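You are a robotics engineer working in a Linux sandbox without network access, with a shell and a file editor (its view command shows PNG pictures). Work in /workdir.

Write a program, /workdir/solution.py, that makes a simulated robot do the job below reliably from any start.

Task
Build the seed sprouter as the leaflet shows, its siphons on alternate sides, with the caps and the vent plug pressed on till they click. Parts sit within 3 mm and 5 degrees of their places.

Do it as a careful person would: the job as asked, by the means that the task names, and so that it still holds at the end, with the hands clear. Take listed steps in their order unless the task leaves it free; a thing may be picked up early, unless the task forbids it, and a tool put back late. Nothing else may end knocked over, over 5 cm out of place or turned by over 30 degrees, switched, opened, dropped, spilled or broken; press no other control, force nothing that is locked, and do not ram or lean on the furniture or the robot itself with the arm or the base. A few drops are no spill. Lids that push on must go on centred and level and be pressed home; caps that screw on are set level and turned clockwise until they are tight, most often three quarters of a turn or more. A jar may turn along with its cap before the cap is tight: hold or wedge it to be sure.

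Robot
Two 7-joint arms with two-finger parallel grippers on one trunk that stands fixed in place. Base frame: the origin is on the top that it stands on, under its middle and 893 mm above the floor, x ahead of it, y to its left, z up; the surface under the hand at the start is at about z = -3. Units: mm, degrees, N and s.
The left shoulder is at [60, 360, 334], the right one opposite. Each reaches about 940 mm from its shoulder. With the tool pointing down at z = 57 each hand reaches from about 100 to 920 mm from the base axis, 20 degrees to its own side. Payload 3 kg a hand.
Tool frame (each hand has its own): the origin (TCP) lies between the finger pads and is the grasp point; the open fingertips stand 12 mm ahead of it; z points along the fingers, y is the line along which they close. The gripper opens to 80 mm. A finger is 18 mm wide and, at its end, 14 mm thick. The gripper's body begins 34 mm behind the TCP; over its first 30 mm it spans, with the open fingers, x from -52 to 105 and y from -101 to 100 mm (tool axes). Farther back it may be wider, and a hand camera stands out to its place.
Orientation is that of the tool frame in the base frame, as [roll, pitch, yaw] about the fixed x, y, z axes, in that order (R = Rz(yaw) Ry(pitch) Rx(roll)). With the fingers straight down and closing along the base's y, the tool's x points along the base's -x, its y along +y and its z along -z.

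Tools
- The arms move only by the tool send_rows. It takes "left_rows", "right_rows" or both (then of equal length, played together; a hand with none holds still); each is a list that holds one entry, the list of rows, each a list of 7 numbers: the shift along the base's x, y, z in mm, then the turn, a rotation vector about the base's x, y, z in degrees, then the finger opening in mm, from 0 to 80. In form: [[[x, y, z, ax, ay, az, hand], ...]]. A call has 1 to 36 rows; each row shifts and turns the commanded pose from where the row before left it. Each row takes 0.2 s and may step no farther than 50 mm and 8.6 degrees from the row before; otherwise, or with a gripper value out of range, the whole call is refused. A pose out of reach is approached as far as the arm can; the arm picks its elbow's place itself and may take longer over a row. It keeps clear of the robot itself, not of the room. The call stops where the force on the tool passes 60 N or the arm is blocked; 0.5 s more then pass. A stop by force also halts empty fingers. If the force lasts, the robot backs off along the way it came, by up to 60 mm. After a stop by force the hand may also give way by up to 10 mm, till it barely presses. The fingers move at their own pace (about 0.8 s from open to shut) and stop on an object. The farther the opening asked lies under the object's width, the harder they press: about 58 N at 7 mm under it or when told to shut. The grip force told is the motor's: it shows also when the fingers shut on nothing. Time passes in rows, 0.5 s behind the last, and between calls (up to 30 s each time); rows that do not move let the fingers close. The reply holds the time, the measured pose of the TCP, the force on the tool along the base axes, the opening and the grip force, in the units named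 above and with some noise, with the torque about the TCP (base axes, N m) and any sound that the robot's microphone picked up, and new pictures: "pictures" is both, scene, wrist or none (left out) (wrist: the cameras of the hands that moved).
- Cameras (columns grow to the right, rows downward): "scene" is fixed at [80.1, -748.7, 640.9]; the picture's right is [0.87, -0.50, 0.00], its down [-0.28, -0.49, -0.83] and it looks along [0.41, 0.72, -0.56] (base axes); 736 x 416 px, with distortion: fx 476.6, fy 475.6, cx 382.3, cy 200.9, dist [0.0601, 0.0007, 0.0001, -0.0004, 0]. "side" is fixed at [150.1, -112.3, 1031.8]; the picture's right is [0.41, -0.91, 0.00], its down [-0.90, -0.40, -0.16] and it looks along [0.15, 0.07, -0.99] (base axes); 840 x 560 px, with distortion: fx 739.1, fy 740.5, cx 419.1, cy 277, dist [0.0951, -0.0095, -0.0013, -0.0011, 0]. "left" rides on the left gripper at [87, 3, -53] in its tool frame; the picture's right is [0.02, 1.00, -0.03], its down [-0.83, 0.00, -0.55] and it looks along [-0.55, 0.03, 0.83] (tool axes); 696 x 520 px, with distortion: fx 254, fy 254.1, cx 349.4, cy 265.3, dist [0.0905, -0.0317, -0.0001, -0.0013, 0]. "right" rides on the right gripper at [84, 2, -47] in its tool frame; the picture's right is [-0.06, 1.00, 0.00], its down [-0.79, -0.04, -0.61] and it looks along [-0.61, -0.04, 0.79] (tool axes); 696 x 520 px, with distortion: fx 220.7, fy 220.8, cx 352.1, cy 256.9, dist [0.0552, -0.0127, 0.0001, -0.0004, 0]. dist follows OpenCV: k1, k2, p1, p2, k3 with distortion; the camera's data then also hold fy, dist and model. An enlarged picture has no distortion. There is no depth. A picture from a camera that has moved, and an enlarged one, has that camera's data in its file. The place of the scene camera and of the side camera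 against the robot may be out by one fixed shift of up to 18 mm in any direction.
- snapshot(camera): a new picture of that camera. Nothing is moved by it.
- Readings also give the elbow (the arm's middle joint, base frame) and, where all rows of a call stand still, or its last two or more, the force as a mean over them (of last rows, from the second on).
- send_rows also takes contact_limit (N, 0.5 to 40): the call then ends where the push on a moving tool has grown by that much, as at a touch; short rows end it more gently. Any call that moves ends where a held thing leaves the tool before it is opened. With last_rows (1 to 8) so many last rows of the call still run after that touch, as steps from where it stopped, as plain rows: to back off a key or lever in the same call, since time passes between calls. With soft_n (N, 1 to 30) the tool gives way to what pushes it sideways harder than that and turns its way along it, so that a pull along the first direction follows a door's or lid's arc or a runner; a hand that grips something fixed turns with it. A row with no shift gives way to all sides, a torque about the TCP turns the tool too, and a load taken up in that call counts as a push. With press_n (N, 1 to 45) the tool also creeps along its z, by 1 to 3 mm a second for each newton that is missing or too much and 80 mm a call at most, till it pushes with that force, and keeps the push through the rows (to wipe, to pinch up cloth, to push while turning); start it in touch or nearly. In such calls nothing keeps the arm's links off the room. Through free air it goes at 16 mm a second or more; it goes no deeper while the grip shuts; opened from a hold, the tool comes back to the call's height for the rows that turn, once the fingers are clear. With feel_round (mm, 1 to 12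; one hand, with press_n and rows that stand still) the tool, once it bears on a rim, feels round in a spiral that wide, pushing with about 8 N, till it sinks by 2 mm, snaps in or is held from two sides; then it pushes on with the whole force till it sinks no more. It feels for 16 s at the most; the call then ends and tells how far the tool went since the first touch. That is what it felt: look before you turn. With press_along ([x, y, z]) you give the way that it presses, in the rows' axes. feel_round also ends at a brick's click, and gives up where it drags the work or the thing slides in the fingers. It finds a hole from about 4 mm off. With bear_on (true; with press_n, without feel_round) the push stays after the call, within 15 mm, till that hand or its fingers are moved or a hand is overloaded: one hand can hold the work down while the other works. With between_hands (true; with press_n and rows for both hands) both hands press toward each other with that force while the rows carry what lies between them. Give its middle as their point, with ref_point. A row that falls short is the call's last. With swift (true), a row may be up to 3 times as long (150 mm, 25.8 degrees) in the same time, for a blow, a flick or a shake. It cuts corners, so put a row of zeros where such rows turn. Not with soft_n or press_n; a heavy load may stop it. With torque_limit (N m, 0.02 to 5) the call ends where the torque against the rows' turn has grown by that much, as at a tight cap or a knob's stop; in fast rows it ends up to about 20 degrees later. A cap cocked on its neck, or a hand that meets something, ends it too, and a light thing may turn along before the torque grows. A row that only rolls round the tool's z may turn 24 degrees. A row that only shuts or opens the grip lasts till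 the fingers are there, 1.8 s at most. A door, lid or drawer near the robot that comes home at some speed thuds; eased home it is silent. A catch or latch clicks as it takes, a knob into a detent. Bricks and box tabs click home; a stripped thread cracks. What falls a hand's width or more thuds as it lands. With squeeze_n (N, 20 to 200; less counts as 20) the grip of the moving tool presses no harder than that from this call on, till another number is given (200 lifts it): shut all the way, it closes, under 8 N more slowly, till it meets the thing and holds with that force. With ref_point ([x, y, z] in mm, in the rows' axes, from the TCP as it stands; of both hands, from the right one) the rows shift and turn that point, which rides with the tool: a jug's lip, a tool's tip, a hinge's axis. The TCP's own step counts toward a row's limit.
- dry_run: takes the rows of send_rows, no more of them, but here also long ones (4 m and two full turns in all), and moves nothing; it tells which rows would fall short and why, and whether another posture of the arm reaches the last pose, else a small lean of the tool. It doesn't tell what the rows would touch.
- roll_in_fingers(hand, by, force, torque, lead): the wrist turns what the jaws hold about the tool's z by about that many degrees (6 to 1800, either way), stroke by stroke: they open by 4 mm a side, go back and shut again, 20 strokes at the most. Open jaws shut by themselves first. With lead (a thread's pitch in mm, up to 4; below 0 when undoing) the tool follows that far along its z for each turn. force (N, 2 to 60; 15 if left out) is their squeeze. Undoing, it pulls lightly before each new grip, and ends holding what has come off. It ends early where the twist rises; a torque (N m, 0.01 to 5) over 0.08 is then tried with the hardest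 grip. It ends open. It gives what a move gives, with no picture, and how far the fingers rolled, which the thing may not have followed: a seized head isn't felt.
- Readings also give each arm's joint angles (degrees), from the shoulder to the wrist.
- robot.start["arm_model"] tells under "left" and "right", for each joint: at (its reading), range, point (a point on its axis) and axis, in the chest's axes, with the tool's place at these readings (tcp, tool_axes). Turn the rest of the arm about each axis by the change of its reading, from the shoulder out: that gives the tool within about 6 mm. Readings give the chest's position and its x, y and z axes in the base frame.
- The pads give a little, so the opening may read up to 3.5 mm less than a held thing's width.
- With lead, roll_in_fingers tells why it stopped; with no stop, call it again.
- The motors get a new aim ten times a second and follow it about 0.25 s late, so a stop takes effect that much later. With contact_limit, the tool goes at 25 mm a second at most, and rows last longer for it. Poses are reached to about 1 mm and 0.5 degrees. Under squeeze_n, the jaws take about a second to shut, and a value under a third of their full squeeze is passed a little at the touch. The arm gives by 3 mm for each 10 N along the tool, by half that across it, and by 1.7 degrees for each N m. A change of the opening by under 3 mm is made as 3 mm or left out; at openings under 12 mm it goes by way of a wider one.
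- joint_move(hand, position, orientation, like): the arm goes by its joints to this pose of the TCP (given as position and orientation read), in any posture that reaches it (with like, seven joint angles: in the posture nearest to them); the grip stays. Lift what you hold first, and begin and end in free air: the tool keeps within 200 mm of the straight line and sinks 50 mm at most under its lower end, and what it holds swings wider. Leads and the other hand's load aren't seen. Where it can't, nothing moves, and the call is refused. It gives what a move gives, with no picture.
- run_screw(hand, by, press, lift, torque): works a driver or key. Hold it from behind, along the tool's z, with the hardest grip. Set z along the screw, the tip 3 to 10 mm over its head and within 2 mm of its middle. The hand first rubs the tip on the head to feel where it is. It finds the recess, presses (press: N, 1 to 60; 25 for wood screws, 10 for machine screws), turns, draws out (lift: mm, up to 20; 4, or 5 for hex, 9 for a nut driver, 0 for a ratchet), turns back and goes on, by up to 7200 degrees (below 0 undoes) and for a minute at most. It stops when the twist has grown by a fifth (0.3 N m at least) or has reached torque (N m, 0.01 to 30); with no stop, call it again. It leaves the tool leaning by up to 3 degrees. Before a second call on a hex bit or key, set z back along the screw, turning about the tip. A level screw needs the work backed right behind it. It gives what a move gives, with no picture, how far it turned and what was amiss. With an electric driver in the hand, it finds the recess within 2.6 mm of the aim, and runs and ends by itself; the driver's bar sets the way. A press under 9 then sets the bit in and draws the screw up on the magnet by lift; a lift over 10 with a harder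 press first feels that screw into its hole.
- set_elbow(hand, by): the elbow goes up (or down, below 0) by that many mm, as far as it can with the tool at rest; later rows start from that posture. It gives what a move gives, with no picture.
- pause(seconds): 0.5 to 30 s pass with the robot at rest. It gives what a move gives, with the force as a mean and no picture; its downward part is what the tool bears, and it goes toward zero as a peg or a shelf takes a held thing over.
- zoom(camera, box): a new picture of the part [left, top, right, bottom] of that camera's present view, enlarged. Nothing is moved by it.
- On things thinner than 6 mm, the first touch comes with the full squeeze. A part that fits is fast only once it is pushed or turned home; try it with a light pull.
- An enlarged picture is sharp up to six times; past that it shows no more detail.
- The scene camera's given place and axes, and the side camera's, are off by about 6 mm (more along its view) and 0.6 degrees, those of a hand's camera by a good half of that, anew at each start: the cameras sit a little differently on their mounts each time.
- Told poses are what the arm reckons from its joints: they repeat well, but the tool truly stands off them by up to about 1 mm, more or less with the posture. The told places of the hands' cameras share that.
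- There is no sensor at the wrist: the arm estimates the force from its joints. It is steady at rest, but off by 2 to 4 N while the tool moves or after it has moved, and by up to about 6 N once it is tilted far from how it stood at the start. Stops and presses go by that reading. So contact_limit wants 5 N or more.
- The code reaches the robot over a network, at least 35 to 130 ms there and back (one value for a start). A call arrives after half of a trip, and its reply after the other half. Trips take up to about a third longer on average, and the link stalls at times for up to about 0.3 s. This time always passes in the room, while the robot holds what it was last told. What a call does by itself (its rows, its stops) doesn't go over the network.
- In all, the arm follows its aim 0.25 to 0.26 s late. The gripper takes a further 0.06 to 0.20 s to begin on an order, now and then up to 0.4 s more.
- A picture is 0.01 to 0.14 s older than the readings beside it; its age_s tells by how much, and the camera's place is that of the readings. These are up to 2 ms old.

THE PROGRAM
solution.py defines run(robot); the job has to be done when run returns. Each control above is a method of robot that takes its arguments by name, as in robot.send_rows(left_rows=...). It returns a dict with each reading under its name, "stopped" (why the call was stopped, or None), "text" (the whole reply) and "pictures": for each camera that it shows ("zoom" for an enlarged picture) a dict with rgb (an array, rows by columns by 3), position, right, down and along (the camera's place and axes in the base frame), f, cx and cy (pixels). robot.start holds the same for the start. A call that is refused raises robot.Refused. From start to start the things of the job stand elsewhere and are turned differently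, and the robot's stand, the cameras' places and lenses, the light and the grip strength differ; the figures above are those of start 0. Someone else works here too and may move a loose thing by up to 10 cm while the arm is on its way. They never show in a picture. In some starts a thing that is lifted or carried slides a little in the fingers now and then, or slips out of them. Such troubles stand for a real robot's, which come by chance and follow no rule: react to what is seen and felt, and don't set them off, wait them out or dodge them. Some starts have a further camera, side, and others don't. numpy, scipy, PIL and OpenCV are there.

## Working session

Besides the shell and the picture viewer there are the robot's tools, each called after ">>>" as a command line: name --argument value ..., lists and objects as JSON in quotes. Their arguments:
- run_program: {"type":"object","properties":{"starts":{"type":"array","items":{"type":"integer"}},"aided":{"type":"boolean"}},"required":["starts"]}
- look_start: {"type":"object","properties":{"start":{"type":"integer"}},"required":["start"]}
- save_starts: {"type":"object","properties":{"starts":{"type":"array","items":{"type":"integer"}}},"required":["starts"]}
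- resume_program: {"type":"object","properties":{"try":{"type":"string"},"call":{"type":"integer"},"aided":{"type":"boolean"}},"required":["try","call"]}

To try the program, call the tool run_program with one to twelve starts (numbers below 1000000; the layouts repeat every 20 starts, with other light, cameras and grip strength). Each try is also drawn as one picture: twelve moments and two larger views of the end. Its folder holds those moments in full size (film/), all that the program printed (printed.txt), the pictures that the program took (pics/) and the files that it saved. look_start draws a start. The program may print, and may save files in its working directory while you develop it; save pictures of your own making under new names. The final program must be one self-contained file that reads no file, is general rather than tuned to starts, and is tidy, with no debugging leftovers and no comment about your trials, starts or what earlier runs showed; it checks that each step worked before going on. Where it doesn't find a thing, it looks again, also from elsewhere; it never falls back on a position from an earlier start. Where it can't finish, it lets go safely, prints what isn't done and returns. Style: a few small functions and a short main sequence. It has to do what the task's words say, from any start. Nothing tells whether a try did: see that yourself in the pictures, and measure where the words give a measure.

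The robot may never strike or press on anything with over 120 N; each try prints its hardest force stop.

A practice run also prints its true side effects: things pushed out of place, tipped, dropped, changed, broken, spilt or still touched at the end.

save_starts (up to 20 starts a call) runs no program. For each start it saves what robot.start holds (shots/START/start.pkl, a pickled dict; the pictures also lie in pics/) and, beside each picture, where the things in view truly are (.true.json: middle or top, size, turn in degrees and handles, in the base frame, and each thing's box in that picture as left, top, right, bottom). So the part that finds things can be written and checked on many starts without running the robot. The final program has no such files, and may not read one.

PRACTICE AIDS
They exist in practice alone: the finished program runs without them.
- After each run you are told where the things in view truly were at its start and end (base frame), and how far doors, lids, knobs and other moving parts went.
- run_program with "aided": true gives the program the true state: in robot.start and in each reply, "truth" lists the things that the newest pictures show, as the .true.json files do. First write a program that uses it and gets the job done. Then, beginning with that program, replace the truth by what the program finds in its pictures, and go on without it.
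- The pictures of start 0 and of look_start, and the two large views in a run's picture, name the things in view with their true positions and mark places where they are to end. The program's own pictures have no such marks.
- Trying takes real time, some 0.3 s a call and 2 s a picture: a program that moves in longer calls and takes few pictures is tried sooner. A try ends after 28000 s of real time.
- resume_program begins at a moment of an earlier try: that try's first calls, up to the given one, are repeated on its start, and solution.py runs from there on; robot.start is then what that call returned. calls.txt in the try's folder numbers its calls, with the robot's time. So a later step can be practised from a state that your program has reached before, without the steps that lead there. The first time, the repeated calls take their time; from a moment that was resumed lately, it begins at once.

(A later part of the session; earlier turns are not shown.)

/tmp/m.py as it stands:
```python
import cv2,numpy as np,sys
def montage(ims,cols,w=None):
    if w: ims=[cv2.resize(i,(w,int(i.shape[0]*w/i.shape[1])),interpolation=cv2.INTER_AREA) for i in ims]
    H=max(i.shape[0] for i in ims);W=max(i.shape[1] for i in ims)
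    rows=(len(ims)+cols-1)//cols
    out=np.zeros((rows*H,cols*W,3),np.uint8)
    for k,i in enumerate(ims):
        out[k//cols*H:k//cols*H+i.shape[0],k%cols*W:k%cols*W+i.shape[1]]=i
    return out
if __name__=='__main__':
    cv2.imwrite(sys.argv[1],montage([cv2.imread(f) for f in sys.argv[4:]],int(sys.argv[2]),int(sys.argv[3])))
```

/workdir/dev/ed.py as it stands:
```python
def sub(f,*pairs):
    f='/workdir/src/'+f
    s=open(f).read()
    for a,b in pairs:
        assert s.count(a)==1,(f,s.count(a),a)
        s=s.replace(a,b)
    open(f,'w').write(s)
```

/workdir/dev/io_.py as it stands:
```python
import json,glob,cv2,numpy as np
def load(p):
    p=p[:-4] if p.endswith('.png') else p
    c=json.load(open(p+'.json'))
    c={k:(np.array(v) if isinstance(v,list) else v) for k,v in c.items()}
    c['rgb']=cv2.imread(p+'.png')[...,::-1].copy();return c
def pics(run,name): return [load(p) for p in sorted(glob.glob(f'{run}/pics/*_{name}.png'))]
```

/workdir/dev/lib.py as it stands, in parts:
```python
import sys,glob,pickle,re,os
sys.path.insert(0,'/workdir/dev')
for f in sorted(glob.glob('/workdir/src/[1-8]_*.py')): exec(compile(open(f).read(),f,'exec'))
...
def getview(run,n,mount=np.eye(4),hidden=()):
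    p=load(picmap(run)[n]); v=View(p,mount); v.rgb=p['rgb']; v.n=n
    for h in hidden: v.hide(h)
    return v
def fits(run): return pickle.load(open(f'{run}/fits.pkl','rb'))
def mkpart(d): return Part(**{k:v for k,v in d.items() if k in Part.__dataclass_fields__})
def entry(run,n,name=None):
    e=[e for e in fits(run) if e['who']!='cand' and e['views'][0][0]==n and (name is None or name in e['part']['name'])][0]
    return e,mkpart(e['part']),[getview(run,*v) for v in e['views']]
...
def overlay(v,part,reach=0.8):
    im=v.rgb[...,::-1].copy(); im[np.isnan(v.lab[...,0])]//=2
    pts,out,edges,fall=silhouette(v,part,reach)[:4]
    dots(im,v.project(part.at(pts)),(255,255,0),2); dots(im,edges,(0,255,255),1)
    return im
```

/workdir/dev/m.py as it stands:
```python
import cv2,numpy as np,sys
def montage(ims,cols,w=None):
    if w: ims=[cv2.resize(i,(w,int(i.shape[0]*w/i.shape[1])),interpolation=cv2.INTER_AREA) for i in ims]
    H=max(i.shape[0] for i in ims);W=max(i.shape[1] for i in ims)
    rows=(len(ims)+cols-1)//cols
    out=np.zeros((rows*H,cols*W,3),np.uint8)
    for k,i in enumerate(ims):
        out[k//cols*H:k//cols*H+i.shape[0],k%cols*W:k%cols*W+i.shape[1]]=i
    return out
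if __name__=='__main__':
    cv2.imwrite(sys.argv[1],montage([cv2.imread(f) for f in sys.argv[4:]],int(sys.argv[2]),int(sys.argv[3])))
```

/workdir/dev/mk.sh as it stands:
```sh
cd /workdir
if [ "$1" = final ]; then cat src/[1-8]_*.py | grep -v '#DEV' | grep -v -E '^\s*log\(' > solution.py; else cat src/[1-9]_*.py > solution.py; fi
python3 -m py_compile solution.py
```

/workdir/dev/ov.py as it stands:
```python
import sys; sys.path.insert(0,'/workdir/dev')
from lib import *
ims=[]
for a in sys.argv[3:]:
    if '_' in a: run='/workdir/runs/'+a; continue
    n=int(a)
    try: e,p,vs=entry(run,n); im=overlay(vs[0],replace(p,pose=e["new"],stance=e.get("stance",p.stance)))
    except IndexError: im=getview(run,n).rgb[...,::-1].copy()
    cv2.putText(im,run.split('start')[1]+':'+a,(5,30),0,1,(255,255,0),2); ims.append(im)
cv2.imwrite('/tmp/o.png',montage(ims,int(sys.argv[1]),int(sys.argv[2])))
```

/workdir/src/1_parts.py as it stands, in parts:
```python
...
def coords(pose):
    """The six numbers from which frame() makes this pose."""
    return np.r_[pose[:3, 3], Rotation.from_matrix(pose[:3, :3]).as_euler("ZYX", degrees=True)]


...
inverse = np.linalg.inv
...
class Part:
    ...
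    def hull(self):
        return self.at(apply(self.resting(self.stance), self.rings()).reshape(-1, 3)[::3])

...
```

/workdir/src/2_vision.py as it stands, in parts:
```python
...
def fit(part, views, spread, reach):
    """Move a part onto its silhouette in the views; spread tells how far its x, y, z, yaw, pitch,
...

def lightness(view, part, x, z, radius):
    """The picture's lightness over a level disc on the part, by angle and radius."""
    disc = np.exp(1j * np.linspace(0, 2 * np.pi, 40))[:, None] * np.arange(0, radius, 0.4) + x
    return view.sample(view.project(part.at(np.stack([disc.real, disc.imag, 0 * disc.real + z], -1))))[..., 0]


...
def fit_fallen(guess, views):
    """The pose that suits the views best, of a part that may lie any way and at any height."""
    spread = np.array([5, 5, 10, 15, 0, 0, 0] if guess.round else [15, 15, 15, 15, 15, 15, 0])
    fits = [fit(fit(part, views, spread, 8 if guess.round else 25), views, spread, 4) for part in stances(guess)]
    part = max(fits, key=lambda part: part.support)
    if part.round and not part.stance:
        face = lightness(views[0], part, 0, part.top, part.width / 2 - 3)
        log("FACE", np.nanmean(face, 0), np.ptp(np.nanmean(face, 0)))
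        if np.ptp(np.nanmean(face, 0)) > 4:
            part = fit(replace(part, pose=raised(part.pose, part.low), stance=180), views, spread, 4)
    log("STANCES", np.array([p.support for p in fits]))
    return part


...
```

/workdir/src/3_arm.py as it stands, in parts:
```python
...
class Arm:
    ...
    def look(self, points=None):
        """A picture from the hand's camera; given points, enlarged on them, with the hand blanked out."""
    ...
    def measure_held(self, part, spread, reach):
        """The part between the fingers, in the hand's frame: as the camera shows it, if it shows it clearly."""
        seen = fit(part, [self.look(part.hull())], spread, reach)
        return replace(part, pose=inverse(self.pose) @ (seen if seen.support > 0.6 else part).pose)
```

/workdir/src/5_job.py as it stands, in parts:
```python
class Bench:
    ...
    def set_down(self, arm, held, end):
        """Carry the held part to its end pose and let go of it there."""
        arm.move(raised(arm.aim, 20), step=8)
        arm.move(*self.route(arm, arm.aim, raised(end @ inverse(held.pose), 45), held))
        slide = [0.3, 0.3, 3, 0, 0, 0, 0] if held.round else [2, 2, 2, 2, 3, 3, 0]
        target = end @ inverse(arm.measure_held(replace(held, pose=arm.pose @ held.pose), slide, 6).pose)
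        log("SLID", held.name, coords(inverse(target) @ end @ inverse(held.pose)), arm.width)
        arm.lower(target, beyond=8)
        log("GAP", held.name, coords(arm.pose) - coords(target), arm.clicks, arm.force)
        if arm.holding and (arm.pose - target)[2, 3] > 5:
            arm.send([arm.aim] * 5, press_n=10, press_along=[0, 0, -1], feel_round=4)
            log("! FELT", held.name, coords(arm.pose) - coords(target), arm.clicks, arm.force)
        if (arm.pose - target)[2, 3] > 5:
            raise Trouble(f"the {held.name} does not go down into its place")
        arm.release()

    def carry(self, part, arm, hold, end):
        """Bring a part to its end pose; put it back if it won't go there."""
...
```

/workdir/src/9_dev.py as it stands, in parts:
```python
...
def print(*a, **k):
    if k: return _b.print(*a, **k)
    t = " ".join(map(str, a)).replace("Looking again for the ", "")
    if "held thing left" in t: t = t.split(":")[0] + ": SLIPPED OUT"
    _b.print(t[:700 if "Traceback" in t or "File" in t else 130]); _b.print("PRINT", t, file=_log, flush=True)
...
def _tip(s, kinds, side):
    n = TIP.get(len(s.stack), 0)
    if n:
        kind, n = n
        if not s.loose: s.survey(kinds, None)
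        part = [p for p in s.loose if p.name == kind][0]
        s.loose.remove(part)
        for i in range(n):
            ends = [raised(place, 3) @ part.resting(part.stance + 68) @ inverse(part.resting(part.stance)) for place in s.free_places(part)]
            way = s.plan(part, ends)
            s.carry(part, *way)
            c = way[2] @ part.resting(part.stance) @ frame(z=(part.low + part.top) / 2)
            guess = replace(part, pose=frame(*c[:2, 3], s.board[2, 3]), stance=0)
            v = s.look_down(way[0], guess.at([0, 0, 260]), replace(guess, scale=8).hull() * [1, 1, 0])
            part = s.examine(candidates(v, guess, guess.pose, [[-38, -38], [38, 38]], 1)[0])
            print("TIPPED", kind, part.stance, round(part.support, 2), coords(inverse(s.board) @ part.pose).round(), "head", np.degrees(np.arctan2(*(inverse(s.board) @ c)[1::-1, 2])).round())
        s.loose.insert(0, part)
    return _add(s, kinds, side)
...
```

```bash
cd /workdir && awk '/PLAN orange/{f=1} f{print} /PRINT orange/{exit}' runs/018_start1/log.txt | sed 's/ q \[[^]]*\]//' | cut -c1-190 | tail -32
```

```text
RESULT green tier left [-1.14  0.67  0.08  0.03  0.02  0.09] 1.0
DRIFT [ 0.54 -0.54]
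   201 348.0 send_ l  [469.6, 470.1, 401.1] F [0.3, 0.1, -0.7] w 80.0 
   202 348.8 joint l  [469.6, 470.5, 400.2] F [-0.4, 1.2, -0.5] w 80.0 
   203 352.9 send_ l  [386.3, 360.6, 88.2] F [0.4, -0.2, -1.3] w 80.0 
fit take orange tier [204] score 1.0 q 0.99 [430.4  330.18  -1.56  73.22  -0.    -0.  ] d [-0.18  1.14 -0.62 -0.14 -0.   -0.  ] 108.79
   205 354.6 send_ l  [386.3, 360.7, 88.2] F [0.4, -0.2, -1.2] w 17.3 
   206 356.1 send_ l  [384.7, 360.7, 57.7] F [-0.5, -0.9, -1.5] w 17.3 
   207 358.1 send_ l {'contact_limit': 12} [385.2, 361.1, 26.9] F [-0.6, -0.8, -0.1] w 17.3 
   208 359.5 send_ l  [385.2, 361.1, 26.9] F [-0.6, -1.1, -0.3] w 2.9 
fit measure_held orange tier [209] score 0.99 q 0.99 [431.1  329.95  -1.37  73.17   0.01  -0.12] d [-0.02 -0.73  0.19 -0.05  0.01 -0.12] 108.79
   210 360.9 send_ l  [385.0, 361.0, 46.6] F [-0.8, -0.6, -1.2] w 1.9 
   211 364.9 send_ l  [313.6, 53.8, 145.0] F [-1.4, 0.7, -2.7] w 1.9 
fit measure_held orange tier [212] score 0.99 q 0.2 [363.05  28.75 117.93  80.82  -0.67   0.07] d [-0.36  0.2   1.11 -0.05 -0.68  0.29] 108.79
SLID orange tier [-0.  0.  0.  0.  0.  0.] 1.9
   213 366.4 send_ l  [313.5, 54.3, 129.6] F [-0.4, 0.5, -1.5] w 1.9 
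   214 368.0 send_ l {'contact_limit': 12} [313.5, 54.2, 113.8] F [-0.3, 0.2, -1.4] w 1.9 {'stopped': 'row 5 (left hand): the force on the tool changed by as much as was asked; the commanded
GAP orange tier [ 0.04 -1.08 14.26 -0.25 -0.01  0.22] 0 [-0.3  0.2 -1.4]
   215 379.5 send_ l {'press_n': 10, 'feel_round': 4} [309.7, 61.8, 113.9] F [-1.0, -9.3, 7.6] w 1.9 {'the left tool went since the first touch': [-4.2, 7.9, 0.4]}
! FELT orange tier [-3.76  6.52 14.36 -0.75 -0.91  0.62] 0 [-1.  -9.3  7.6]
PRINT ! FELT orange tier [-3.76  6.52 14.36 -0.75 -0.91  0.62] 0 [-1.  -9.3  7.6]
   216 380.9 send_ l  [309.0, 65.4, 129.6] F [-0.5, -0.2, -2.2] w 1.9 
   217 384.7 send_ l  [384.5, 364.3, 68.5] F [-0.2, -0.8, -1.3] w 1.9 
fit measure_held orange tier [218] score 0.99 q 0.2 [429.78 333.98  38.74  73.    -1.18   1.56] d [ 0.06  0.55 -0.68 -0.27 -0.29  1.07] 108.79
SLID orange tier [ 0.  0. -0. -0.  0. -0.] 1.9
   219 386.1 send_ l  [384.9, 364.4, 53.2] F [0.9, 0.0, -1.2] w 1.9 
   220 387.7 send_ l {'contact_limit': 12} [386.0, 362.9, 42.6] F [-0.2, -0.5, -1.1] w 1.9 {'stopped': 'row 5 (left hand): the force on the tool changed by as much as was asked; the commande
GAP orange tier [ 0.4   1.9  15.15 -0.09  0.69 -0.48] 0 [-0.2 -0.5 -1.1]
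   221 404.9 send_ l {'press_n': 10, 'feel_round': 4} [386.0, 361.8, 42.1] F [-1.1, -0.1, 6.6] w 1.9 {'the left tool went since the first touch': [0.1, -1.2, -0.5]}
! FELT orange tier [ 0.4   0.8  14.65 -0.39  1.19 -0.18] 0 [-1.1 -0.1  6.6]
PRINT ! FELT orange tier [ 0.4   0.8  14.65 -0.39  1.19 -0.18] 0 [-1.1 -0.1  6.6]
PRINT orange tier: the orange tier does not go down into its place
```

```bash
cd /workdir && python3 dev/ov.py 2 640 018_start1 209 212
```

```text
(no output)
```

View /tmp/o.png

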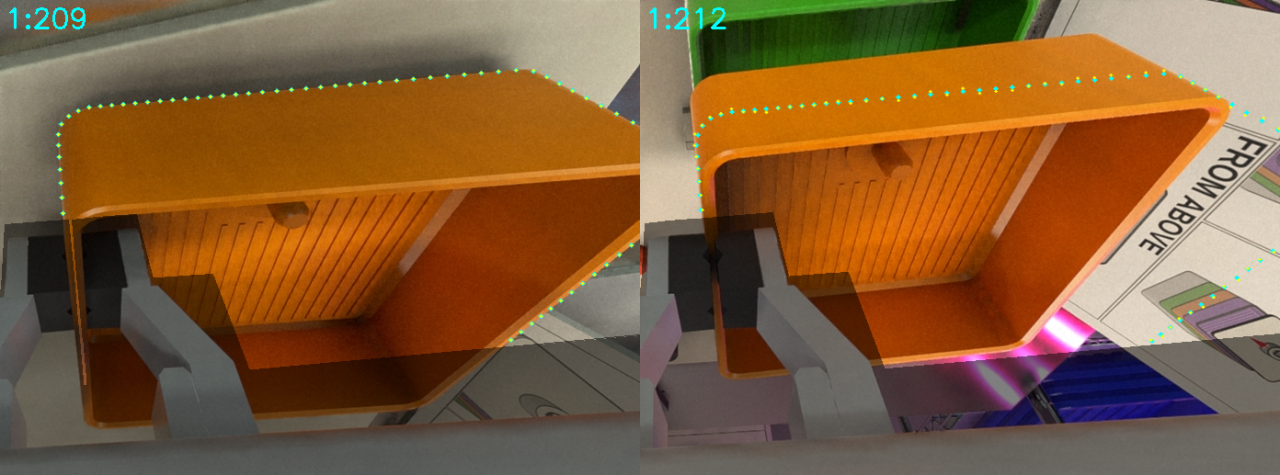

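```bash
cd /workdir && cat > /tmp/t2.py <<'E'
import sys; sys.path.insert(0,'/workdir/dev')
from lib import *
e,p,vs=entry('/workdir/runs/018_start1',212)
for reach in (12,20,25):
    sp=[3,3,8,2,4,4,0]
    q=fit(fit(p,vs,sp,reach),vs,sp,4); print(reach,q.support,coords(inverse(p.pose)@q.pose))
ims=[];R={}
tints=[(0,.95,.3),(0,1,0),(-.3,1,0),(-.5,1,0),(-.3,1,-.3),(0,1,-.4)]
for r in sorted(glob.glob('/workdir/runs/014*')):
    for e in fits(r):
        if e['who']!='cand' and e['part']['name']=='cap' and (e['who']!='survey' or e['q']>.6):
            p=mkpart(e['part']);v=getview(r,*e['views'][0])
            qs=[fit(replace(p,tint=t),[v],e['spread'],e['reach']) for t in tints]
            R.setdefault((e['who'],e['reach']),[]).append([q.support for q in qs])
            if e['q']<.55: ims.append(overlay(v,qs[3]))
for k,a in R.items(): print(k,np.min(a,0),np.mean(a,0))
cv2.imwrite('/tmp/o.png',montage(ims,3,450))
E
python3 /tmp/t2.py
```

```text
12 0.5480336415113676 [ 2.18  0.5  -8.84  0.7   3.12  1.03]
20 0.9405875004046563 [ -0.56   1.01 -16.87   0.28  -0.03   1.61]
25 0.9322550376795204 [ -0.56   1.04 -16.81   0.23   0.01   1.68]
('survey', 5) [0.72 0.75 0.81 0.86 0.84 0.68] [0.88 0.88 0.91 0.92 0.91 0.89]
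('take', 4) [0.82 0.75 0.91 0.9  0.91 0.63] [0.96 0.95 0.97 0.96 0.97 0.91]
('take', 3) [0.85 0.81 0.86 0.89 0.86 0.59] [0.98 0.98 0.98 0.98 0.98 0.96]
('set_down', 6) [0.   0.   0.4  0.49 0.46 0.  ] [0.82 0.77 0.85 0.86 0.78 0.66]
('inspect', 5) [0.95 1.   1.   0.98 0.36 0.25] [1.   1.   1.   1.   0.96 0.92]
```

View /tmp/o.png

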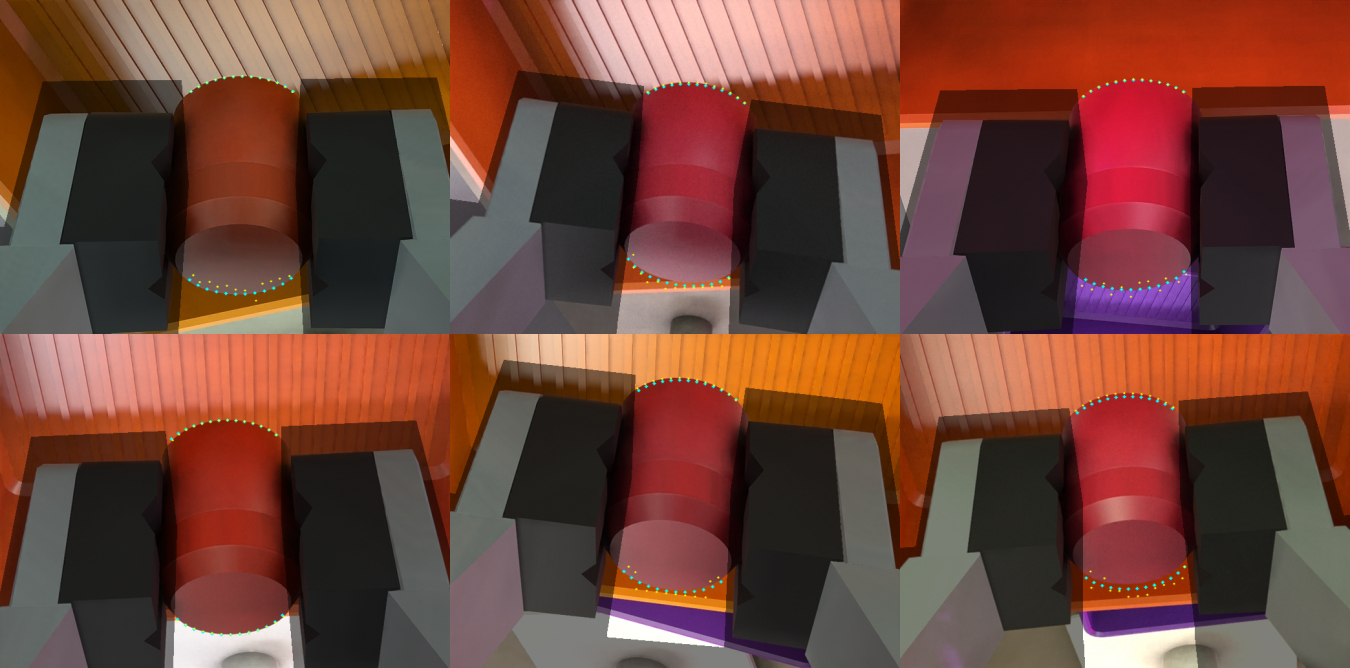

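```bash
cd /workdir && python3 - <<'E'
import sys; sys.path.insert(0,'/workdir/dev')
from ed import sub
sub('3_arm.py',
('''        seen = fit(part, [self.look(part.hull())], spread, reach)
''','''        views = [self.look(np.r_[part.hull(), part.hull() - [0, 0, reach]])]
        seen = best(fit(guess, views, spread, 4) for guess in (part, fit(part, views, spread, reach)))
'''))
sub('2_vision.py',
('''def lightness(''','''def best(parts):
    return max(parts, key=lambda part: part.support)


def lightness('''),
('max(fits, key=lambda part: part.support)','best(fits)'))
sub('5_job.py',
('''        slide = [0.3, 0.3, 3, 0, 0, 0, 0] if held.round else [2, 2, 2, 2, 3, 3, 0]
''','''        slide = ([0.3, 0.3, 4, 0, 0, 0, 0], 8) if held.round else ([2, 2, 8, 2, 3, 3, 0], 22)
'''),
('held.pose), slide, 6)','held.pose), *slide)'))
sub('9_dev.py',('''            s.carry(part, *way)
            c =''','''            if not way: break
            s.carry(part, *way)
            c ='''))
E
sed -i 's/^SABOTAGE = .*/SABOTAGE = dict(tier=0.7, lid=1, plug=1)/; s/^TIP = .*/TIP = {6: ("cap", 2)}/' src/9_dev.py; sh dev/mk.sh
```

```text
(no output)
```

>>> run_program --starts '[5,6,7,8,9,10]'

```text
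start 5: the program ran to its end; ended at 416 s after 247 calls; force stops 0; side effects: none; picture: runs/019_start5/film.png
truly, at the start (base frame, mm): sprouting tier middle [373.0, -369.0, 22.0], turned 141.0 degrees; sprouting tier middle [364.0, 97.0, 22.0], turned 121.0 degrees; sprouting tier middle [394.0, -200.0, 22.0], turned 88.0 degrees; sprouter lid middle [363.0, 247.0, 17.0], turned 179.0 degrees; siphon cap middle [257.0, 141.0, 12.0], turned -70.0 degrees; siphon cap middle [264.0, 61.0, 12.0], turned -55.0 degrees; siphon cap middle [262.0, -248.0, 12.0], turned -44.0 degrees; vent plug middle [272.0, -374.0, 16.0], turned -87.0 degrees; sprouter leaflet middle [596.0, -64.0, 123.0], turned -86.0 degrees; drip dish middle [362.0, -68.0, 28.0], turned -87.0 degrees; sprouter kit board middle [332.0, -69.0, 5.0], turned -87.0 degrees
truly, at the end (base frame, mm): sprouting tier middle [361.0, -69.0, 64.0], turned -88.0 degrees; sprouting tier middle [367.0, -19.0, 101.0], turned 102.0 degrees; sprouting tier middle [394.0, -200.0, 22.0], turned 88.0 degrees; sprouter lid middle [363.0, 247.0, 17.0], turned 179.0 degrees; siphon cap middle [362.0, -94.0, 65.0], turned -131.0 degrees; siphon cap middle [276.0, 144.0, 12.0], turned -56.0 degrees; siphon cap middle [262.0, -248.0, 12.0], turned -44.0 degrees; vent plug middle [272.0, -374.0, 16.0], turned -87.0 degrees; misting bottle middle [236.0, 491.0, 110.0], turned 173.0 degrees
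truly, parts that move: misting bottle trigger turns from 0 (shut) to 20 (open) degrees: -0 at the start, -0 to -0 on the way, -0 at the end
green tier: SLIPPED OUT
DROP orange tier [-47.   3. 100.]
orange tier: test drop
orange tier: the orange tier was not found
orange tier: the orange tier was not found
Not done: the orange tier could not be fitted. Still to be fitted: orange tier, cap, purple tier, cap, lid, plug.

start 6: the program ran to its end; ended at 1355 s after 742 calls; force stops 7, the hardest at 75 N; side effects: none; picture: runs/019_start6/film.png
truly, at the start (base frame, mm): sprouting tier middle [338.0, -268.0, 18.0], turned 89.0 degrees; sprouting tier middle [376.0, 186.0, 18.0], turned -16.0 degrees; sprouting tier middle [358.0, 27.0, 18.0], turned 78.0 degrees; sprouter lid middle [320.0, -415.0, 13.0], turned -141.0 degrees; siphon cap middle [237.0, 101.0, 9.0], turned 0.0 degrees; siphon cap middle [233.0, 19.0, 9.0], turned 23.0 degrees; siphon cap middle [207.0, -283.0, 9.0], turned -96.0 degrees; vent plug middle [176.0, -390.0, 11.0], turned 115.0 degrees; sprouter leaflet middle [552.0, -138.0, 123.0], turned -96.0 degrees; drip dish middle [324.0, -116.0, 24.0], turned -95.0 degrees; sprouter kit board middle [295.0, -114.0, 1.0], turned -95.0 degrees
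truly, at the end (base frame, mm): sprouting tier middle [322.0, -118.0, 60.0], turned -95.0 degrees; sprouting tier middle [321.0, -119.0, 89.0], turned 85.0 degrees; sprouting tier middle [321.0, -119.0, 118.0], turned -95.0 degrees; sprouter lid middle [321.0, -120.0, 143.0], turned 85.0 degrees; siphon cap middle [320.0, -143.0, 60.0], turned 80.0 degrees; siphon cap middle [324.0, -93.0, 90.0], turned -58.0 degrees; siphon cap middle [319.0, -145.0, 119.0], turned -39.0 degrees; vent plug middle [169.0, -389.0, 12.0], turned 131.0 degrees; misting bottle middle [272.0, 454.0, 106.0], turned 165.0 degrees
truly, parts that move: misting bottle trigger turns from 0 (shut) to 20 (open) degrees: -0 at the start, -0 to -0 on the way, -0 at the end
DROP green tier [138.  25.  60.]
green tier: test drop
DROP orange tier [-284.   25.   49.]
orange tier: test drop
DROP purple tier [-76.  12. 130.]
purple tier: test drop
! ASIDE purple tier 0 [-72. -56.  45.  12. -65.  -0.] [-120.  -40.    0.  -90.    0.    0.]
DROP lid [152.  11.  81.]
lid: test drop
DROP plug [ 20. -10. 180.]
plug: test drop
plug: the right arm stopped in row 12 (right hand): the force on the tool passed its limit at 73 N (the readings are from after th
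plug: the right arm fell short
plug: the right arm stopped in row 21 (right hand): the force on the tool passed its limit at 60 N (the readings are from after th
plug: the right arm fell short
plug: the right arm stopped in row 21 (right hand): the force on the tool passed its limit at 60 N (the readings are from after th
plug: the right arm stopped in row 12 (right hand): the force on the tool passed its limit at 68 N (the readings are from after th
plug: the right arm stopped in row 21 (right hand): the force on the tool passed its limit at 75 N (the readings are from after th
plug: the right arm stopped in row 21 (right hand): the force on the tool passed its limit at 68 N (the readings are from after th
plug: the right arm stopped in row 21 (right hand): the force on the tool passed its limit at 66 N (the readings are from after th
Not done: the plug could not be fitted. Still to be fitted: plug.

start 7: the program ran to its end; ended at 678 s after 407 calls; force stops 0; side effects: none; picture: runs/019_start7/film.png
truly, at the start (base frame, mm): sprouting tier middle [384.0, -205.0, 23.0], turned 100.0 degrees; sprouting tier middle [321.0, 238.0, 23.0], turned 83.0 degrees; sprouting tier middle [341.0, 105.0, 23.0], turned 94.0 degrees; sprouter lid middle [393.0, -353.0, 18.0], turned -120.0 degrees; siphon cap middle [200.0, 126.0, 14.0], turned -76.0 degrees; siphon cap middle [222.0, 68.0, 14.0], turned 47.0 degrees; siphon cap middle [280.0, -225.0, 14.0], turned 10.0 degrees; vent plug middle [294.0, -366.0, 18.0], turned -80.0 degrees; sprouter leaflet middle [554.0, 38.0, 126.0], turned -80.0 degrees
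truly, at the end (base frame, mm): sprouting tier middle [341.0, -53.0, 65.0], turned -79.0 degrees; sprouting tier middle [341.0, -52.0, 94.0], turned 101.0 degrees; sprouting tier middle [342.0, -53.0, 124.0], turned -79.0 degrees; sprouter lid middle [393.0, -353.0, 18.0], turned -120.0 degrees; siphon cap middle [346.0, -78.0, 66.0], turned 24.0 degrees; siphon cap middle [337.0, -27.0, 95.0], turned 148.0 degrees; siphon cap middle [280.0, -225.0, 14.0], turned 10.0 degrees; vent plug middle [294.0, -366.0, 18.0], turned -80.0 degrees
truly, parts that move: misting bottle trigger turns from 0 (shut) to 20 (open) degrees: -0 at the start, -0 to -0 on the way, -0 at the end
green tier: SLIPPED OUT
DROP orange tier [-169.   21.   61.]
orange tier: test drop
purple tier: the purple tier was not found
DROP purple tier [-137.   26.  121.]
purple tier: test drop
Not done: the fingers met something on their way to the cap. Still to be fitted: cap, lid, plug.

start 8: the program ran to its end; ended at 423 s after 258 calls; force stops 0; side effects: none; picture: runs/019_start8/film.png
truly, at the start (base frame, mm): sprouting tier middle [353.0, 198.0, 19.0], turned 0.0 degrees; sprouting tier middle [333.0, -257.0, 19.0], turned 86.0 degrees; sprouting tier middle [338.0, 48.0, 19.0], turned 87.0 degrees; sprouter lid middle [309.0, -395.0, 14.0], turned -108.0 degrees; siphon cap middle [225.0, 104.0, 10.0], turned -69.0 degrees; siphon cap middle [232.0, 39.0, 10.0], turned -21.0 degrees; siphon cap middle [189.0, -262.0, 10.0], turned -164.0 degrees; vent plug middle [183.0, -381.0, 12.0], turned -162.0 degrees; sprouter leaflet middle [549.0, -191.0, 122.0], turned -92.0 degrees; misting bottle trigger middle [271.0, 453.0, 178.0], turned to -0.0 degrees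 (shut 0.0, open 20.0); misting bottle middle [242.0, 460.0, 108.0], turned 167.0 degrees
truly, at the end (base frame, mm): sprouting tier middle [316.0, -107.0, 61.0], turned -93.0 degrees; sprouting tier middle [321.0, -192.0, 55.0], turned 87.0 degrees; sprouting tier middle [338.0, 48.0, 19.0], turned 87.0 degrees; sprouter lid middle [309.0, -395.0, 14.0], turned -108.0 degrees; siphon cap middle [315.0, -132.0, 62.0], turned 13.0 degrees; siphon cap middle [232.0, 39.0, 10.0], turned -21.0 degrees; siphon cap middle [189.0, -262.0, 10.0], turned -164.0 degrees; vent plug middle [183.0, -381.0, 12.0], turned -162.0 degrees; misting bottle trigger middle [271.0, 453.0, 178.0], turned to -0.0 degrees (shut 0.0, open 20.0); misting bottle middle [242.0, 460.0, 108.0], turned 167.0 degrees; sprouter leaflet middle [549.0, -191.0, 122.0], turned -92.0 degrees
truly, parts that move: misting bottle trigger turns from 0 (shut) to 20 (open) degrees: -0 at the start, -0 to -0 on the way, -0 at the end
DROP green tier [-213.   15.   60.]
green tier: test drop
DROP orange tier [ 64.  11. 100.]
orange tier: test drop
orange tier: the orange tier was not found
orange tier: the orange tier was not found
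Not done: the orange tier could not be fitted. Still to be fitted: orange tier, cap, purple tier, cap, lid, plug.

start 9: the program ran to its end; ended at 604 s after 334 calls; force stops 0; side effects: none; picture: runs/019_start9/film.png
truly, at the start (base frame, mm): sprouting tier middle [416.0, 33.0, 20.0], turned 75.0 degrees; sprouting tier middle [357.0, -276.0, 20.0], turned -3.0 degrees; sprouting tier middle [439.0, 182.0, 20.0], turned 63.0 degrees; sprouter lid middle [297.0, -421.0, 15.0], turned 71.0 degrees; siphon cap middle [299.0, 97.0, 10.0], turned 87.0 degrees; siphon cap middle [289.0, 30.0, 10.0], turned -69.0 degrees; siphon cap middle [213.0, -245.0, 10.0], turned 7.0 degrees; vent plug middle [191.0, -369.0, 13.0], turned -99.0 degrees; sprouter leaflet middle [564.0, -220.0, 120.0], turned -100.0 degrees; misting bottle middle [362.0, 458.0, 108.0], turned 160.0 degrees; drip dish middle [359.0, -114.0, 26.0], turned -100.0 degrees
truly, at the end (base frame, mm): sprouting tier middle [359.0, -115.0, 63.0], turned -100.0 degrees; sprouting tier middle [359.0, -116.0, 93.0], turned 80.0 degrees; sprouting tier middle [359.0, -115.0, 123.0], turned -100.0 degrees; sprouter lid middle [297.0, -421.0, 15.0], turned 71.0 degrees; siphon cap middle [355.0, -141.0, 63.0], turned 83.0 degrees; siphon cap middle [364.0, -90.0, 93.0], turned -68.0 degrees; siphon cap middle [329.0, -234.0, 10.0], turned -4.0 degrees; vent plug middle [191.0, -369.0, 13.0], turned -99.0 degrees; misting bottle middle [362.0, 458.0, 108.0], turned 160.0 degrees; sprouter leaflet middle [564.0, -220.0, 120.0], turned -100.0 degrees
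truly, parts that move: misting bottle trigger turns from 0 (shut) to 20 (open) degrees: -0 at the start, -0 to -0 on the way, -0 at the end
DROP green tier [-56.  11.  69.]
green tier: test drop
purple tier: SLIPPED OUT
Not done: the left arm fell short. Still to be fitted: cap, lid, plug.

start 10: the program ran to its end; ended at 643 s after 382 calls; force stops 0; side effects: none; picture: runs/019_start10/film.png
truly, at the start (base frame, mm): sprouting tier middle [358.0, 66.0, 17.0], turned 95.0 degrees; sprouting tier middle [359.0, 233.0, 17.0], turned 101.0 degrees; sprouting tier middle [374.0, -381.0, 17.0], turned 127.0 degrees; sprouter lid middle [377.0, -212.0, 12.0], turned 100.0 degrees; siphon cap middle [230.0, 137.0, 8.0], turned 36.0 degrees; siphon cap middle [251.0, 54.0, 8.0], turned 134.0 degrees; siphon cap middle [254.0, -235.0, 8.0], turned -55.0 degrees; vent plug middle [256.0, -372.0, 12.0], turned -88.0 degrees; sprouter leaflet middle [593.0, -43.0, 114.0], turned -85.0 degrees; drip dish middle [347.0, -66.0, 24.0], turned -88.0 degrees; sprouter kit board middle [318.0, -67.0, 0.0], turned -88.0 degrees
truly, at the end (base frame, mm): sprouting tier middle [349.0, -66.0, 60.0], turned -88.0 degrees; sprouting tier middle [350.0, -67.0, 89.0], turned 92.0 degrees; sprouting tier middle [350.0, -67.0, 119.0], turned -88.0 degrees; sprouter lid middle [377.0, -212.0, 12.0], turned 100.0 degrees; siphon cap middle [349.0, -41.0, 90.0], turned 18.0 degrees; siphon cap middle [350.0, -92.0, 60.0], turned 137.0 degrees; siphon cap middle [246.0, -305.0, 7.0], turned -88.0 degrees; vent plug middle [256.0, -372.0, 12.0], turned -88.0 degrees; misting bottle trigger middle [253.0, 489.0, 175.0], turned to -0.0 degrees (shut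 0.0, open 20.0); misting bottle middle [223.0, 493.0, 105.0], turned 172.0 degrees
truly, parts that move: misting bottle trigger turns from 0 (shut) to 20 (open) degrees: -0 at the start, -0 to -0 on the way, -0 at the end
DROP green tier [-94.  13.  70.]
green tier: test drop
! ASIDE green tier 0 [-88.  12.  32. 126.  17. -22.] [-160.   15.    0.   90.    0.    0.]
green tier: the green tier is no longer where it was
Not done: the left arm fell short. Still to be fitted: cap, lid, plug.
```

```bash
cd /workdir && awk '/PRINT DROP plug/{f=1} f{print} /PRINT plug: the right arm stopped/{n++; if(n==2)exit}' runs/019_start6/log.txt | grep -v -E 'fit survey|send_ l|joint l' | cut -c1-175 | tail -42; ls runs/019_start6/film
```

```text
PRINT DROP plug [ 20. -10. 180.]
   513 899.3 send_ r  [312.1, -134.6, 206.7] F [-0.7, -3.0, -1.1] w 30.0 q [ 16   8  37 133 -22  92 -11] {'heard': 'thud'}
PRINT plug: test drop
   514 901.1 send_ r  [311.4, -135.2, 266.3] F [-1.1, -2.5, -0.8] w 30.0 q [ 16   0  37 131 -19  99 -17] 
   515 905.9 send_ r  [469.5, -470.6, 400.4] F [-0.5, -1.1, 0.7] w 30.0 q [-15 -24   0 133   0  70 -15] 
   516 906.7 joint r  [469.5, -470.1, 400.3] F [-0.6, -1.0, 0.7] w 30.0 q [-15 -24   0 133   0  70 -15] 
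   521 919.1 send_ r  [338.6, -324.2, 307.1] F [-1.2, -4.2, -1.0] w 30.0 q [ -7 -22  12 143   4  93  -1] 
   522 920.9 send_ r  [338.6, -324.2, 307.0] F [-1.2, -4.2, -0.9] w 80.1 q [ -7 -22  12 143   4  93  -1] 
   526 925.0 send_ r  [470.9, -469.9, 399.0] F [-0.8, -1.3, -1.1] w 80.1 q [-16 -23   1 133   0  70 -15] 
   527 925.8 joint r  [469.5, -470.4, 400.1] F [-0.7, -1.2, 0.0] w 80.1 q [-16 -23   1 133   0  70 -15] 
   534 941.9 send_ r  [293.5, -196.3, 347.5] F [-0.5, -3.3, 0.5] w 80.1 q [  3 -26  24 139  12 100   1] 
   536 944.9 send_ r  [278.2, -415.8, 347.1] F [-1.4, -2.2, -0.2] w 80.1 q [-14 -35   1 148  -1 102  -4] 
   538 949.6 send_ r  [378.6, -90.4, 80.1] F [1.1, 0.2, 0.7] w 80.1 q [ 10  25  25 128  -1  62  17] 
   540 952.0 send_ r  [422.7, -22.1, 79.6] F [0.3, -2.2, -1.6] w 80.1 q [ 16  35  24 110  -3  70  21] 
STANCES [0.16 0.17 0.16 0.13 0.2  0.16 0.16 0.15 0.14 0.12 0.2  0.21 0.18]
fit fallen plug [539, 541] score 0.75 q 0.21 90 [ 361.06  -73.74   14.92 -175.89    0.     -0.  ] d [  0.83   0.7   14.88 -80.97   0.    -0.  ]
   542 957.3 send_ r  [368.1, -187.6, 154.9] F [1.2, -2.0, 1.9] w 80.1 q [  3   5  22 140   5  69   7] {'stopped': 'row 12 (right hand): the force on the tool passed its limit
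PRINT plug: the right arm stopped in row 12 (right hand): the force on the tool passed its limit at 73 N (the readings are from after the stop); the commanded pose is now the 
   543 958.9 send_ r  [367.8, -187.3, 214.5] F [0.4, -2.6, 0.1] w 80.1 q [  3  -2  22 138   7  78   6] {'stops so far': '1, the hardest at 73 N'}
   544 962.3 send_ r  [470.3, -469.8, 399.3] F [-0.2, -2.6, 0.8] w 80.1 q [-13 -23  -1 133   0  70 -14] {'stops so far': '1, the hardest at 73 N'}
   545 963.1 joint r  [470.2, -470.1, 400.2] F [0.3, -2.5, 0.1] w 80.1 q [-15 -23   0 133   0  70 -14] {'stops so far': '1, the hardest at 73 N'}
   550 975.5 send_ r  [337.5, -324.2, 307.6] F [-0.4, -3.5, -1.2] w 80.1 q [ -6 -22  12 143   4  93  -2] {'stops so far': '1, the hardest at 73 N'}
   554 979.6 send_ r  [469.6, -469.5, 399.5] F [2.5, -3.6, -0.2] w 80.1 q [-15 -24   0 133   0  70 -15] {'stops so far': '1, the hardest at 73 N'}
   555 980.4 joint r  [469.6, -469.5, 399.6] F [2.4, -3.7, -0.2] w 80.1 q [-15 -24   0 133   0  70 -15] {'stops so far': '1, the hardest at 73 N'}
   562 996.4 send_ r  [293.5, -197.5, 348.3] F [0.3, -2.9, -2.9] w 80.1 q [  3 -26  23 139  12 101   1] {'stops so far': '1, the hardest at 73 N'}
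   564 999.4 send_ r  [278.6, -417.0, 348.5] F [1.8, -1.4, -0.5] w 80.1 q [-15 -34   2 147  -1 102  -4] {'stops so far': '1, the hardest at 73 N'}
   566 1004.4 send_ r  [378.9, -95.2, 83.5] F [8.6, 0.1, 5.7] w 80.1 q [ 10  24  25 128   0  63  16] {'stops so far': '1, the hardest at 73 N'}
PRINT plug: the right arm fell short
   567 1006.0 send_ r  [374.2, -96.8, 141.3] F [-1.3, -1.7, -1.0] w 80.1 q [  9  15  26 129   2  70  15] {'stops so far': '1, the hardest at 73 N'}
   568 1010.2 send_ r  [465.3, -472.1, 397.9] F [-0.1, -3.1, -0.9] w 80.1 q [-14 -24   0 134   0  70 -15] {'stops so far': '1, the hardest at 73 N'}
   569 1011.0 joint r  [470.0, -469.8, 399.8] F [0.9, -4.0, 0.8] w 80.1 q [-14 -24   0 133   0  70 -15] {'stops so far': '1, the hardest at 73 N'}
   574 1023.4 send_ r  [337.6, -324.7, 308.3] F [0.9, -2.3, 2.2] w 80.1 q [ -6 -22  11 143   4  93  -1] {'stops so far': '1, the hardest at 73 N'}
   578 1027.5 send_ r  [470.1, -470.7, 399.4] F [-0.4, -1.7, 2.1] w 80.1 q [-15 -23   0 133   0  70 -15] {'stops so far': '1, the hardest at 73 N'}
   579 1028.4 joint r  [470.2, -470.2, 399.3] F [-0.5, -1.9, 2.0] w 80.1 q [-15 -23   0 133   0  70 -15] {'stops so far': '1, the hardest at 73 N'}
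   586 1044.4 send_ r  [293.7, -197.4, 348.2] F [-0.1, -2.9, 0.6] w 80.1 q [  3 -26  23 139  12 101   1] {'stops so far': '1, the hardest at 73 N'}
   588 1047.4 send_ r  [278.4, -417.3, 348.3] F [1.3, -2.1, 1.7] w 80.1 q [-14 -35   2 147  -1 102  -5] {'stops so far': '1, the hardest at 73 N'}
   590 1052.3 send_ r  [375.0, -96.2, 106.6] F [0.2, -1.9, -1.2] w 80.1 q [ 10  20  26 129   0  65  15] {'stopped': 'row 21 (right hand): the force on the tool passed its limi
PRINT plug: the right arm stopped in row 21 (right hand): the force on the tool passed its limit at 60 N (the readings are from after the stop); the commanded pose is now the 
00_0s.png
01_43s.png
02_90s.png
03_135s.png
04_218s.png
05_316s.png
06_486s.png
07_673s.png
08_838s.png
09_984s.png
10_1218s.png
11_1355s.png
```

```bash
cd /workdir && for s in 5 8; do echo == $s; awk '/PRINT DROP orange/{f=1} f&&/^(fit fallen|STANCES)/{print} /not found/{exit}' runs/019_start$s/log.txt | cut -c1-170; done; grep -h 'fit fallen' runs/019_start{6,7,9,10}/log.txt | grep -v -E 'plug|cap' | cut -c1-170; for s in 7 9 10; do grep -B7 'Not done' runs/019_start$s/log.txt | cut -c1-200; done
```

```text
== 5
STANCES [0.26 0.29 0.25 0.26 0.26 0.26 0.19 0.19 0.16]
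fit fallen orange tier [211, 213] score 0.44 q 0.29 0 [374.78 -31.95  67.71 -72.24  29.2    6.26] d [-22.87   3.78  64.15   6.19  29.2    6.26]
== 8
STANCES [0.38 0.29 0.28 0.24 0.23 0.36 0.36 0.47 0.34]
fit fallen orange tier [219, 221] score 0.42 q 0.47 0 [ 321.99 -179.16   44.14   -3.18   -1.02   56.73] d [  0.63  27.95 -24.57   6.54  -1.02  56.73]
fit fallen green tier [109, 111] score 0.92 q 0.99 0 [ 335.78 -257.2     0.47   74.      0.08   -0.07] d [-0.29  0.18  0.65 -0.02  0.08 -0.07]
fit fallen orange tier [212, 214] score 0.9 q 0.99 0 [373.21 163.23  -0.22  -9.09  -0.02  -0.2 ] d [ 0.19  0.06 -0.   -0.02 -0.02 -0.2 ]
fit fallen purple tier [329, 331] score 0.41 q 0.91 0 [274.24 -40.3   45.53 -83.24 -65.09  -0.19] d [  0.02   0.33  20.49  -0.32 -65.09  -0.19]
fit fallen purple tier [368, 370] score 0.92 q 0.99 0 [294.28   5.87  -0.17  85.31   0.26   0.07] d [ 0.29 -0.22 -0.14  0.02  0.26  0.07]
fit fallen lid [470, 472] score 1.0 q 0.99 0 [ 320.96 -268.97    0.02  -73.95   -0.29   -0.13] d [-0.1  -0.04 -0.04  0.06 -0.29 -0.13]
fit fallen green tier [110, 112] score 1.0 q 0.98 0 [ 394.83 -212.06    4.04  130.26    0.2    -0.02] d [-0.63  0.15 -0.08  0.01  0.2  -0.02]
fit fallen orange tier [232, 234] score 0.54 q 0.96 0 [327.8  118.3   40.88  -1.18  -0.11   0.27] d [-4.27 -3.9  11.62  0.24 -0.11  0.27]
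fit fallen purple tier [246, 248] score 0.43 q 0.37 0 [349.64 -55.26  -1.9  -79.68  -0.17  29.08] d [15.55  0.61 -6.16 -0.26 -0.17 29.08]
fit fallen purple tier [331, 333] score 1.0 q 0.98 0 [340.56 105.71   4.63  94.    -0.15  -0.25] d [ 0.04  0.71  0.44 -0.03 -0.15 -0.25]
fit fallen purple tier [370, 372] score 0.98 q 0.97 0 [340.62  84.71   4.65  72.94  -0.28  -0.26] d [-0.37  1.08  0.83 -0.05 -0.28 -0.26]
fit fallen green tier [108, 110] score 0.99 q 0.99 0 [362.48   4.33   1.55 169.41  -0.02   0.32] d [ 0.17  0.33 -0.32  0.   -0.02  0.32]
fit fallen purple tier [124, 126] score 0.74 q 0.96 0 [439.69 182.51   1.56 -26.76  -0.52   0.02] d [  3.14   1.82 -25.21   1.72  -0.52   0.02]
fit fallen purple tier [286, 288] score 1.0 q 0.99 0 [417.8   97.7    1.47  21.39  -0.18   0.08] d [ 0.07 -0.18 -0.35 -0.03 -0.18  0.08]
fit fallen green tier [119, 121] score 0.6 q 0.96 0 [354.51  22.13  30.92 -44.38 -21.32 -18.73] d [  6.    -8.76   6.53   1.19 -21.32 -18.73]
fit fallen green tier [162, 164] score 1.0 q 0.99 0 [354.27  94.53  -0.64   2.34   0.08  -0.13] d [ 0.01  0.55 -0.05 -0.01  0.08 -0.13]
fit fallen green tier [200, 202] score 1.0 q 0.99 0 [335.6   52.94  -0.55   2.81   0.03  -0.03] d [ 0.11  0.27  0.07 -0.01  0.03 -0.03]
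   399 dry left_rows every row is in reach
PLAN cap left [ -0.52   0.    17.82   0.   -28.     0.  ]
   400 663.4 send_ l  [278.6, -223.5, 81.0] F [-0.9, -1.0, -0.3] w 80.0 q [ 54  33  10 125 -25  -6   8] 
fit take cap [401] score 0.98 q 1.0 [ 278.76 -224.02    4.18  -79.16    0.     -0.  ] d [-0.42 -0.62  0.   -0.   -0.   -0.  ] 107.78
   402 665.3 send_ l  [278.1, -223.5, 81.2] F [-0.7, -1.0, -0.8] w 31.0 q [ 55  33   8 126 -25  -7   8] 
   403 666.9 send_ l  [277.7, -223.4, 51.3] F [0.0, -0.8, -0.9] w 31.0 q [ 58  38   5 124 -24 -10   8] 
   404 668.1 send_ l {'contact_limit': 12} [277.7, -224.0, 44.6] F [-0.2, -0.9, -0.8] w 31.0 q [ 59  39   5 123 -24 -10   8] {'stopped': 'row 3 (left hand): the arm was blocked (hand on something outs
PRINT Not done: the fingers met something on their way to the cap. Still to be fitted: cap, lid, plug.
SLID cap [-0.06 -0.13 -0.25 -0.    0.    0.  ] 15.6
   327 586.4 send_ l  [334.2, -240.0, 48.6] F [0.1, -2.0, 1.0] w 15.6 q [ 71  68   0  49 -17  97 -25] 
   328 589.1 send_ l {'contact_limit': 12} [335.5, -241.0, 16.7] F [0.2, -2.3, 1.4] w 15.6 q [ 71  74   0  45 -17  96 -25] {'stopped': 'row 8 (left hand): the force on the tool changed by as much as w
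GAP cap [-0.45 -0.5  -2.79  0.12  0.1   0.06] 0 [ 0.2 -2.3  1.4]
   329 590.5 send_ l  [335.6, -241.0, 16.7] F [1.1, -3.0, 0.3] w 26.4 q [ 71  74   0  45 -17  96 -25] 
   330 592.1 send_ l  [335.6, -241.0, 77.2] F [0.3, -2.9, 0.5] w 26.4 q [ 71  66   0  50 -18  98 -26] 
   331 593.6 send_ l  [344.1, -243.1, 97.3] F [0.2, -1.9, 0.3] w 26.4 q [ 68  76   0  27 -10 112 -17] {'left hand out of reach, approached as far as the arm can': 'row 4 (row 4: the arm is stretched; 
PRINT Not done: the left arm fell short. Still to be fitted: cap, lid, plug.
SLID cap [-0.02 -0.06 -0.16 -0.   -0.    0.  ] 15.8
   375 624.8 send_ l  [249.8, -310.0, 48.6] F [-2.5, 2.3, 3.3] w 15.8 q [55 59 14 72 26 68 53] 
   376 627.3 send_ l {'contact_limit': 12} [251.7, -310.1, 13.8] F [-2.2, 0.9, 4.0] w 15.8 q [56 64 13 68 25 67 52] {'stopped': 'row 8 (left hand): the force on the tool changed by as much as was aske
GAP cap [ 0.43 -0.2  -3.78 -0.13  0.14  0.09] 1 [-2.2  0.9  4. ]
   377 628.7 send_ l  [251.6, -310.1, 13.9] F [-2.6, 0.8, 3.7] w 26.6 q [56 64 13 68 25 67 52] 
   378 630.3 send_ l  [251.9, -309.6, 74.6] F [-4.1, 2.4, 2.0] w 26.6 q [55 56 14 73 26 69 54] 
   379 632.0 send_ l  [266.6, -325.0, 130.0] F [-2.1, 1.4, 3.7] w 26.6 q [ 61  76  16  26  10 103  47] {'left hand out of reach, approached as far as the arm can': 'row 5 (row 5: the arm is stretched;
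PRINT Not done: the left arm fell short. Still to be fitted: cap, lid, plug.
```

```bash
cd /workdir && grep -E '^ *404' runs/019_start7/calls.txt | cut -c1-400; cp $(ls runs/019_start7/film/* | tail -1) /tmp/a.png; python3 dev/ov.py 3 500 019_start5 211 019_start8 219 019_start6 329
```

```text
404 668.1 s send_rows
```

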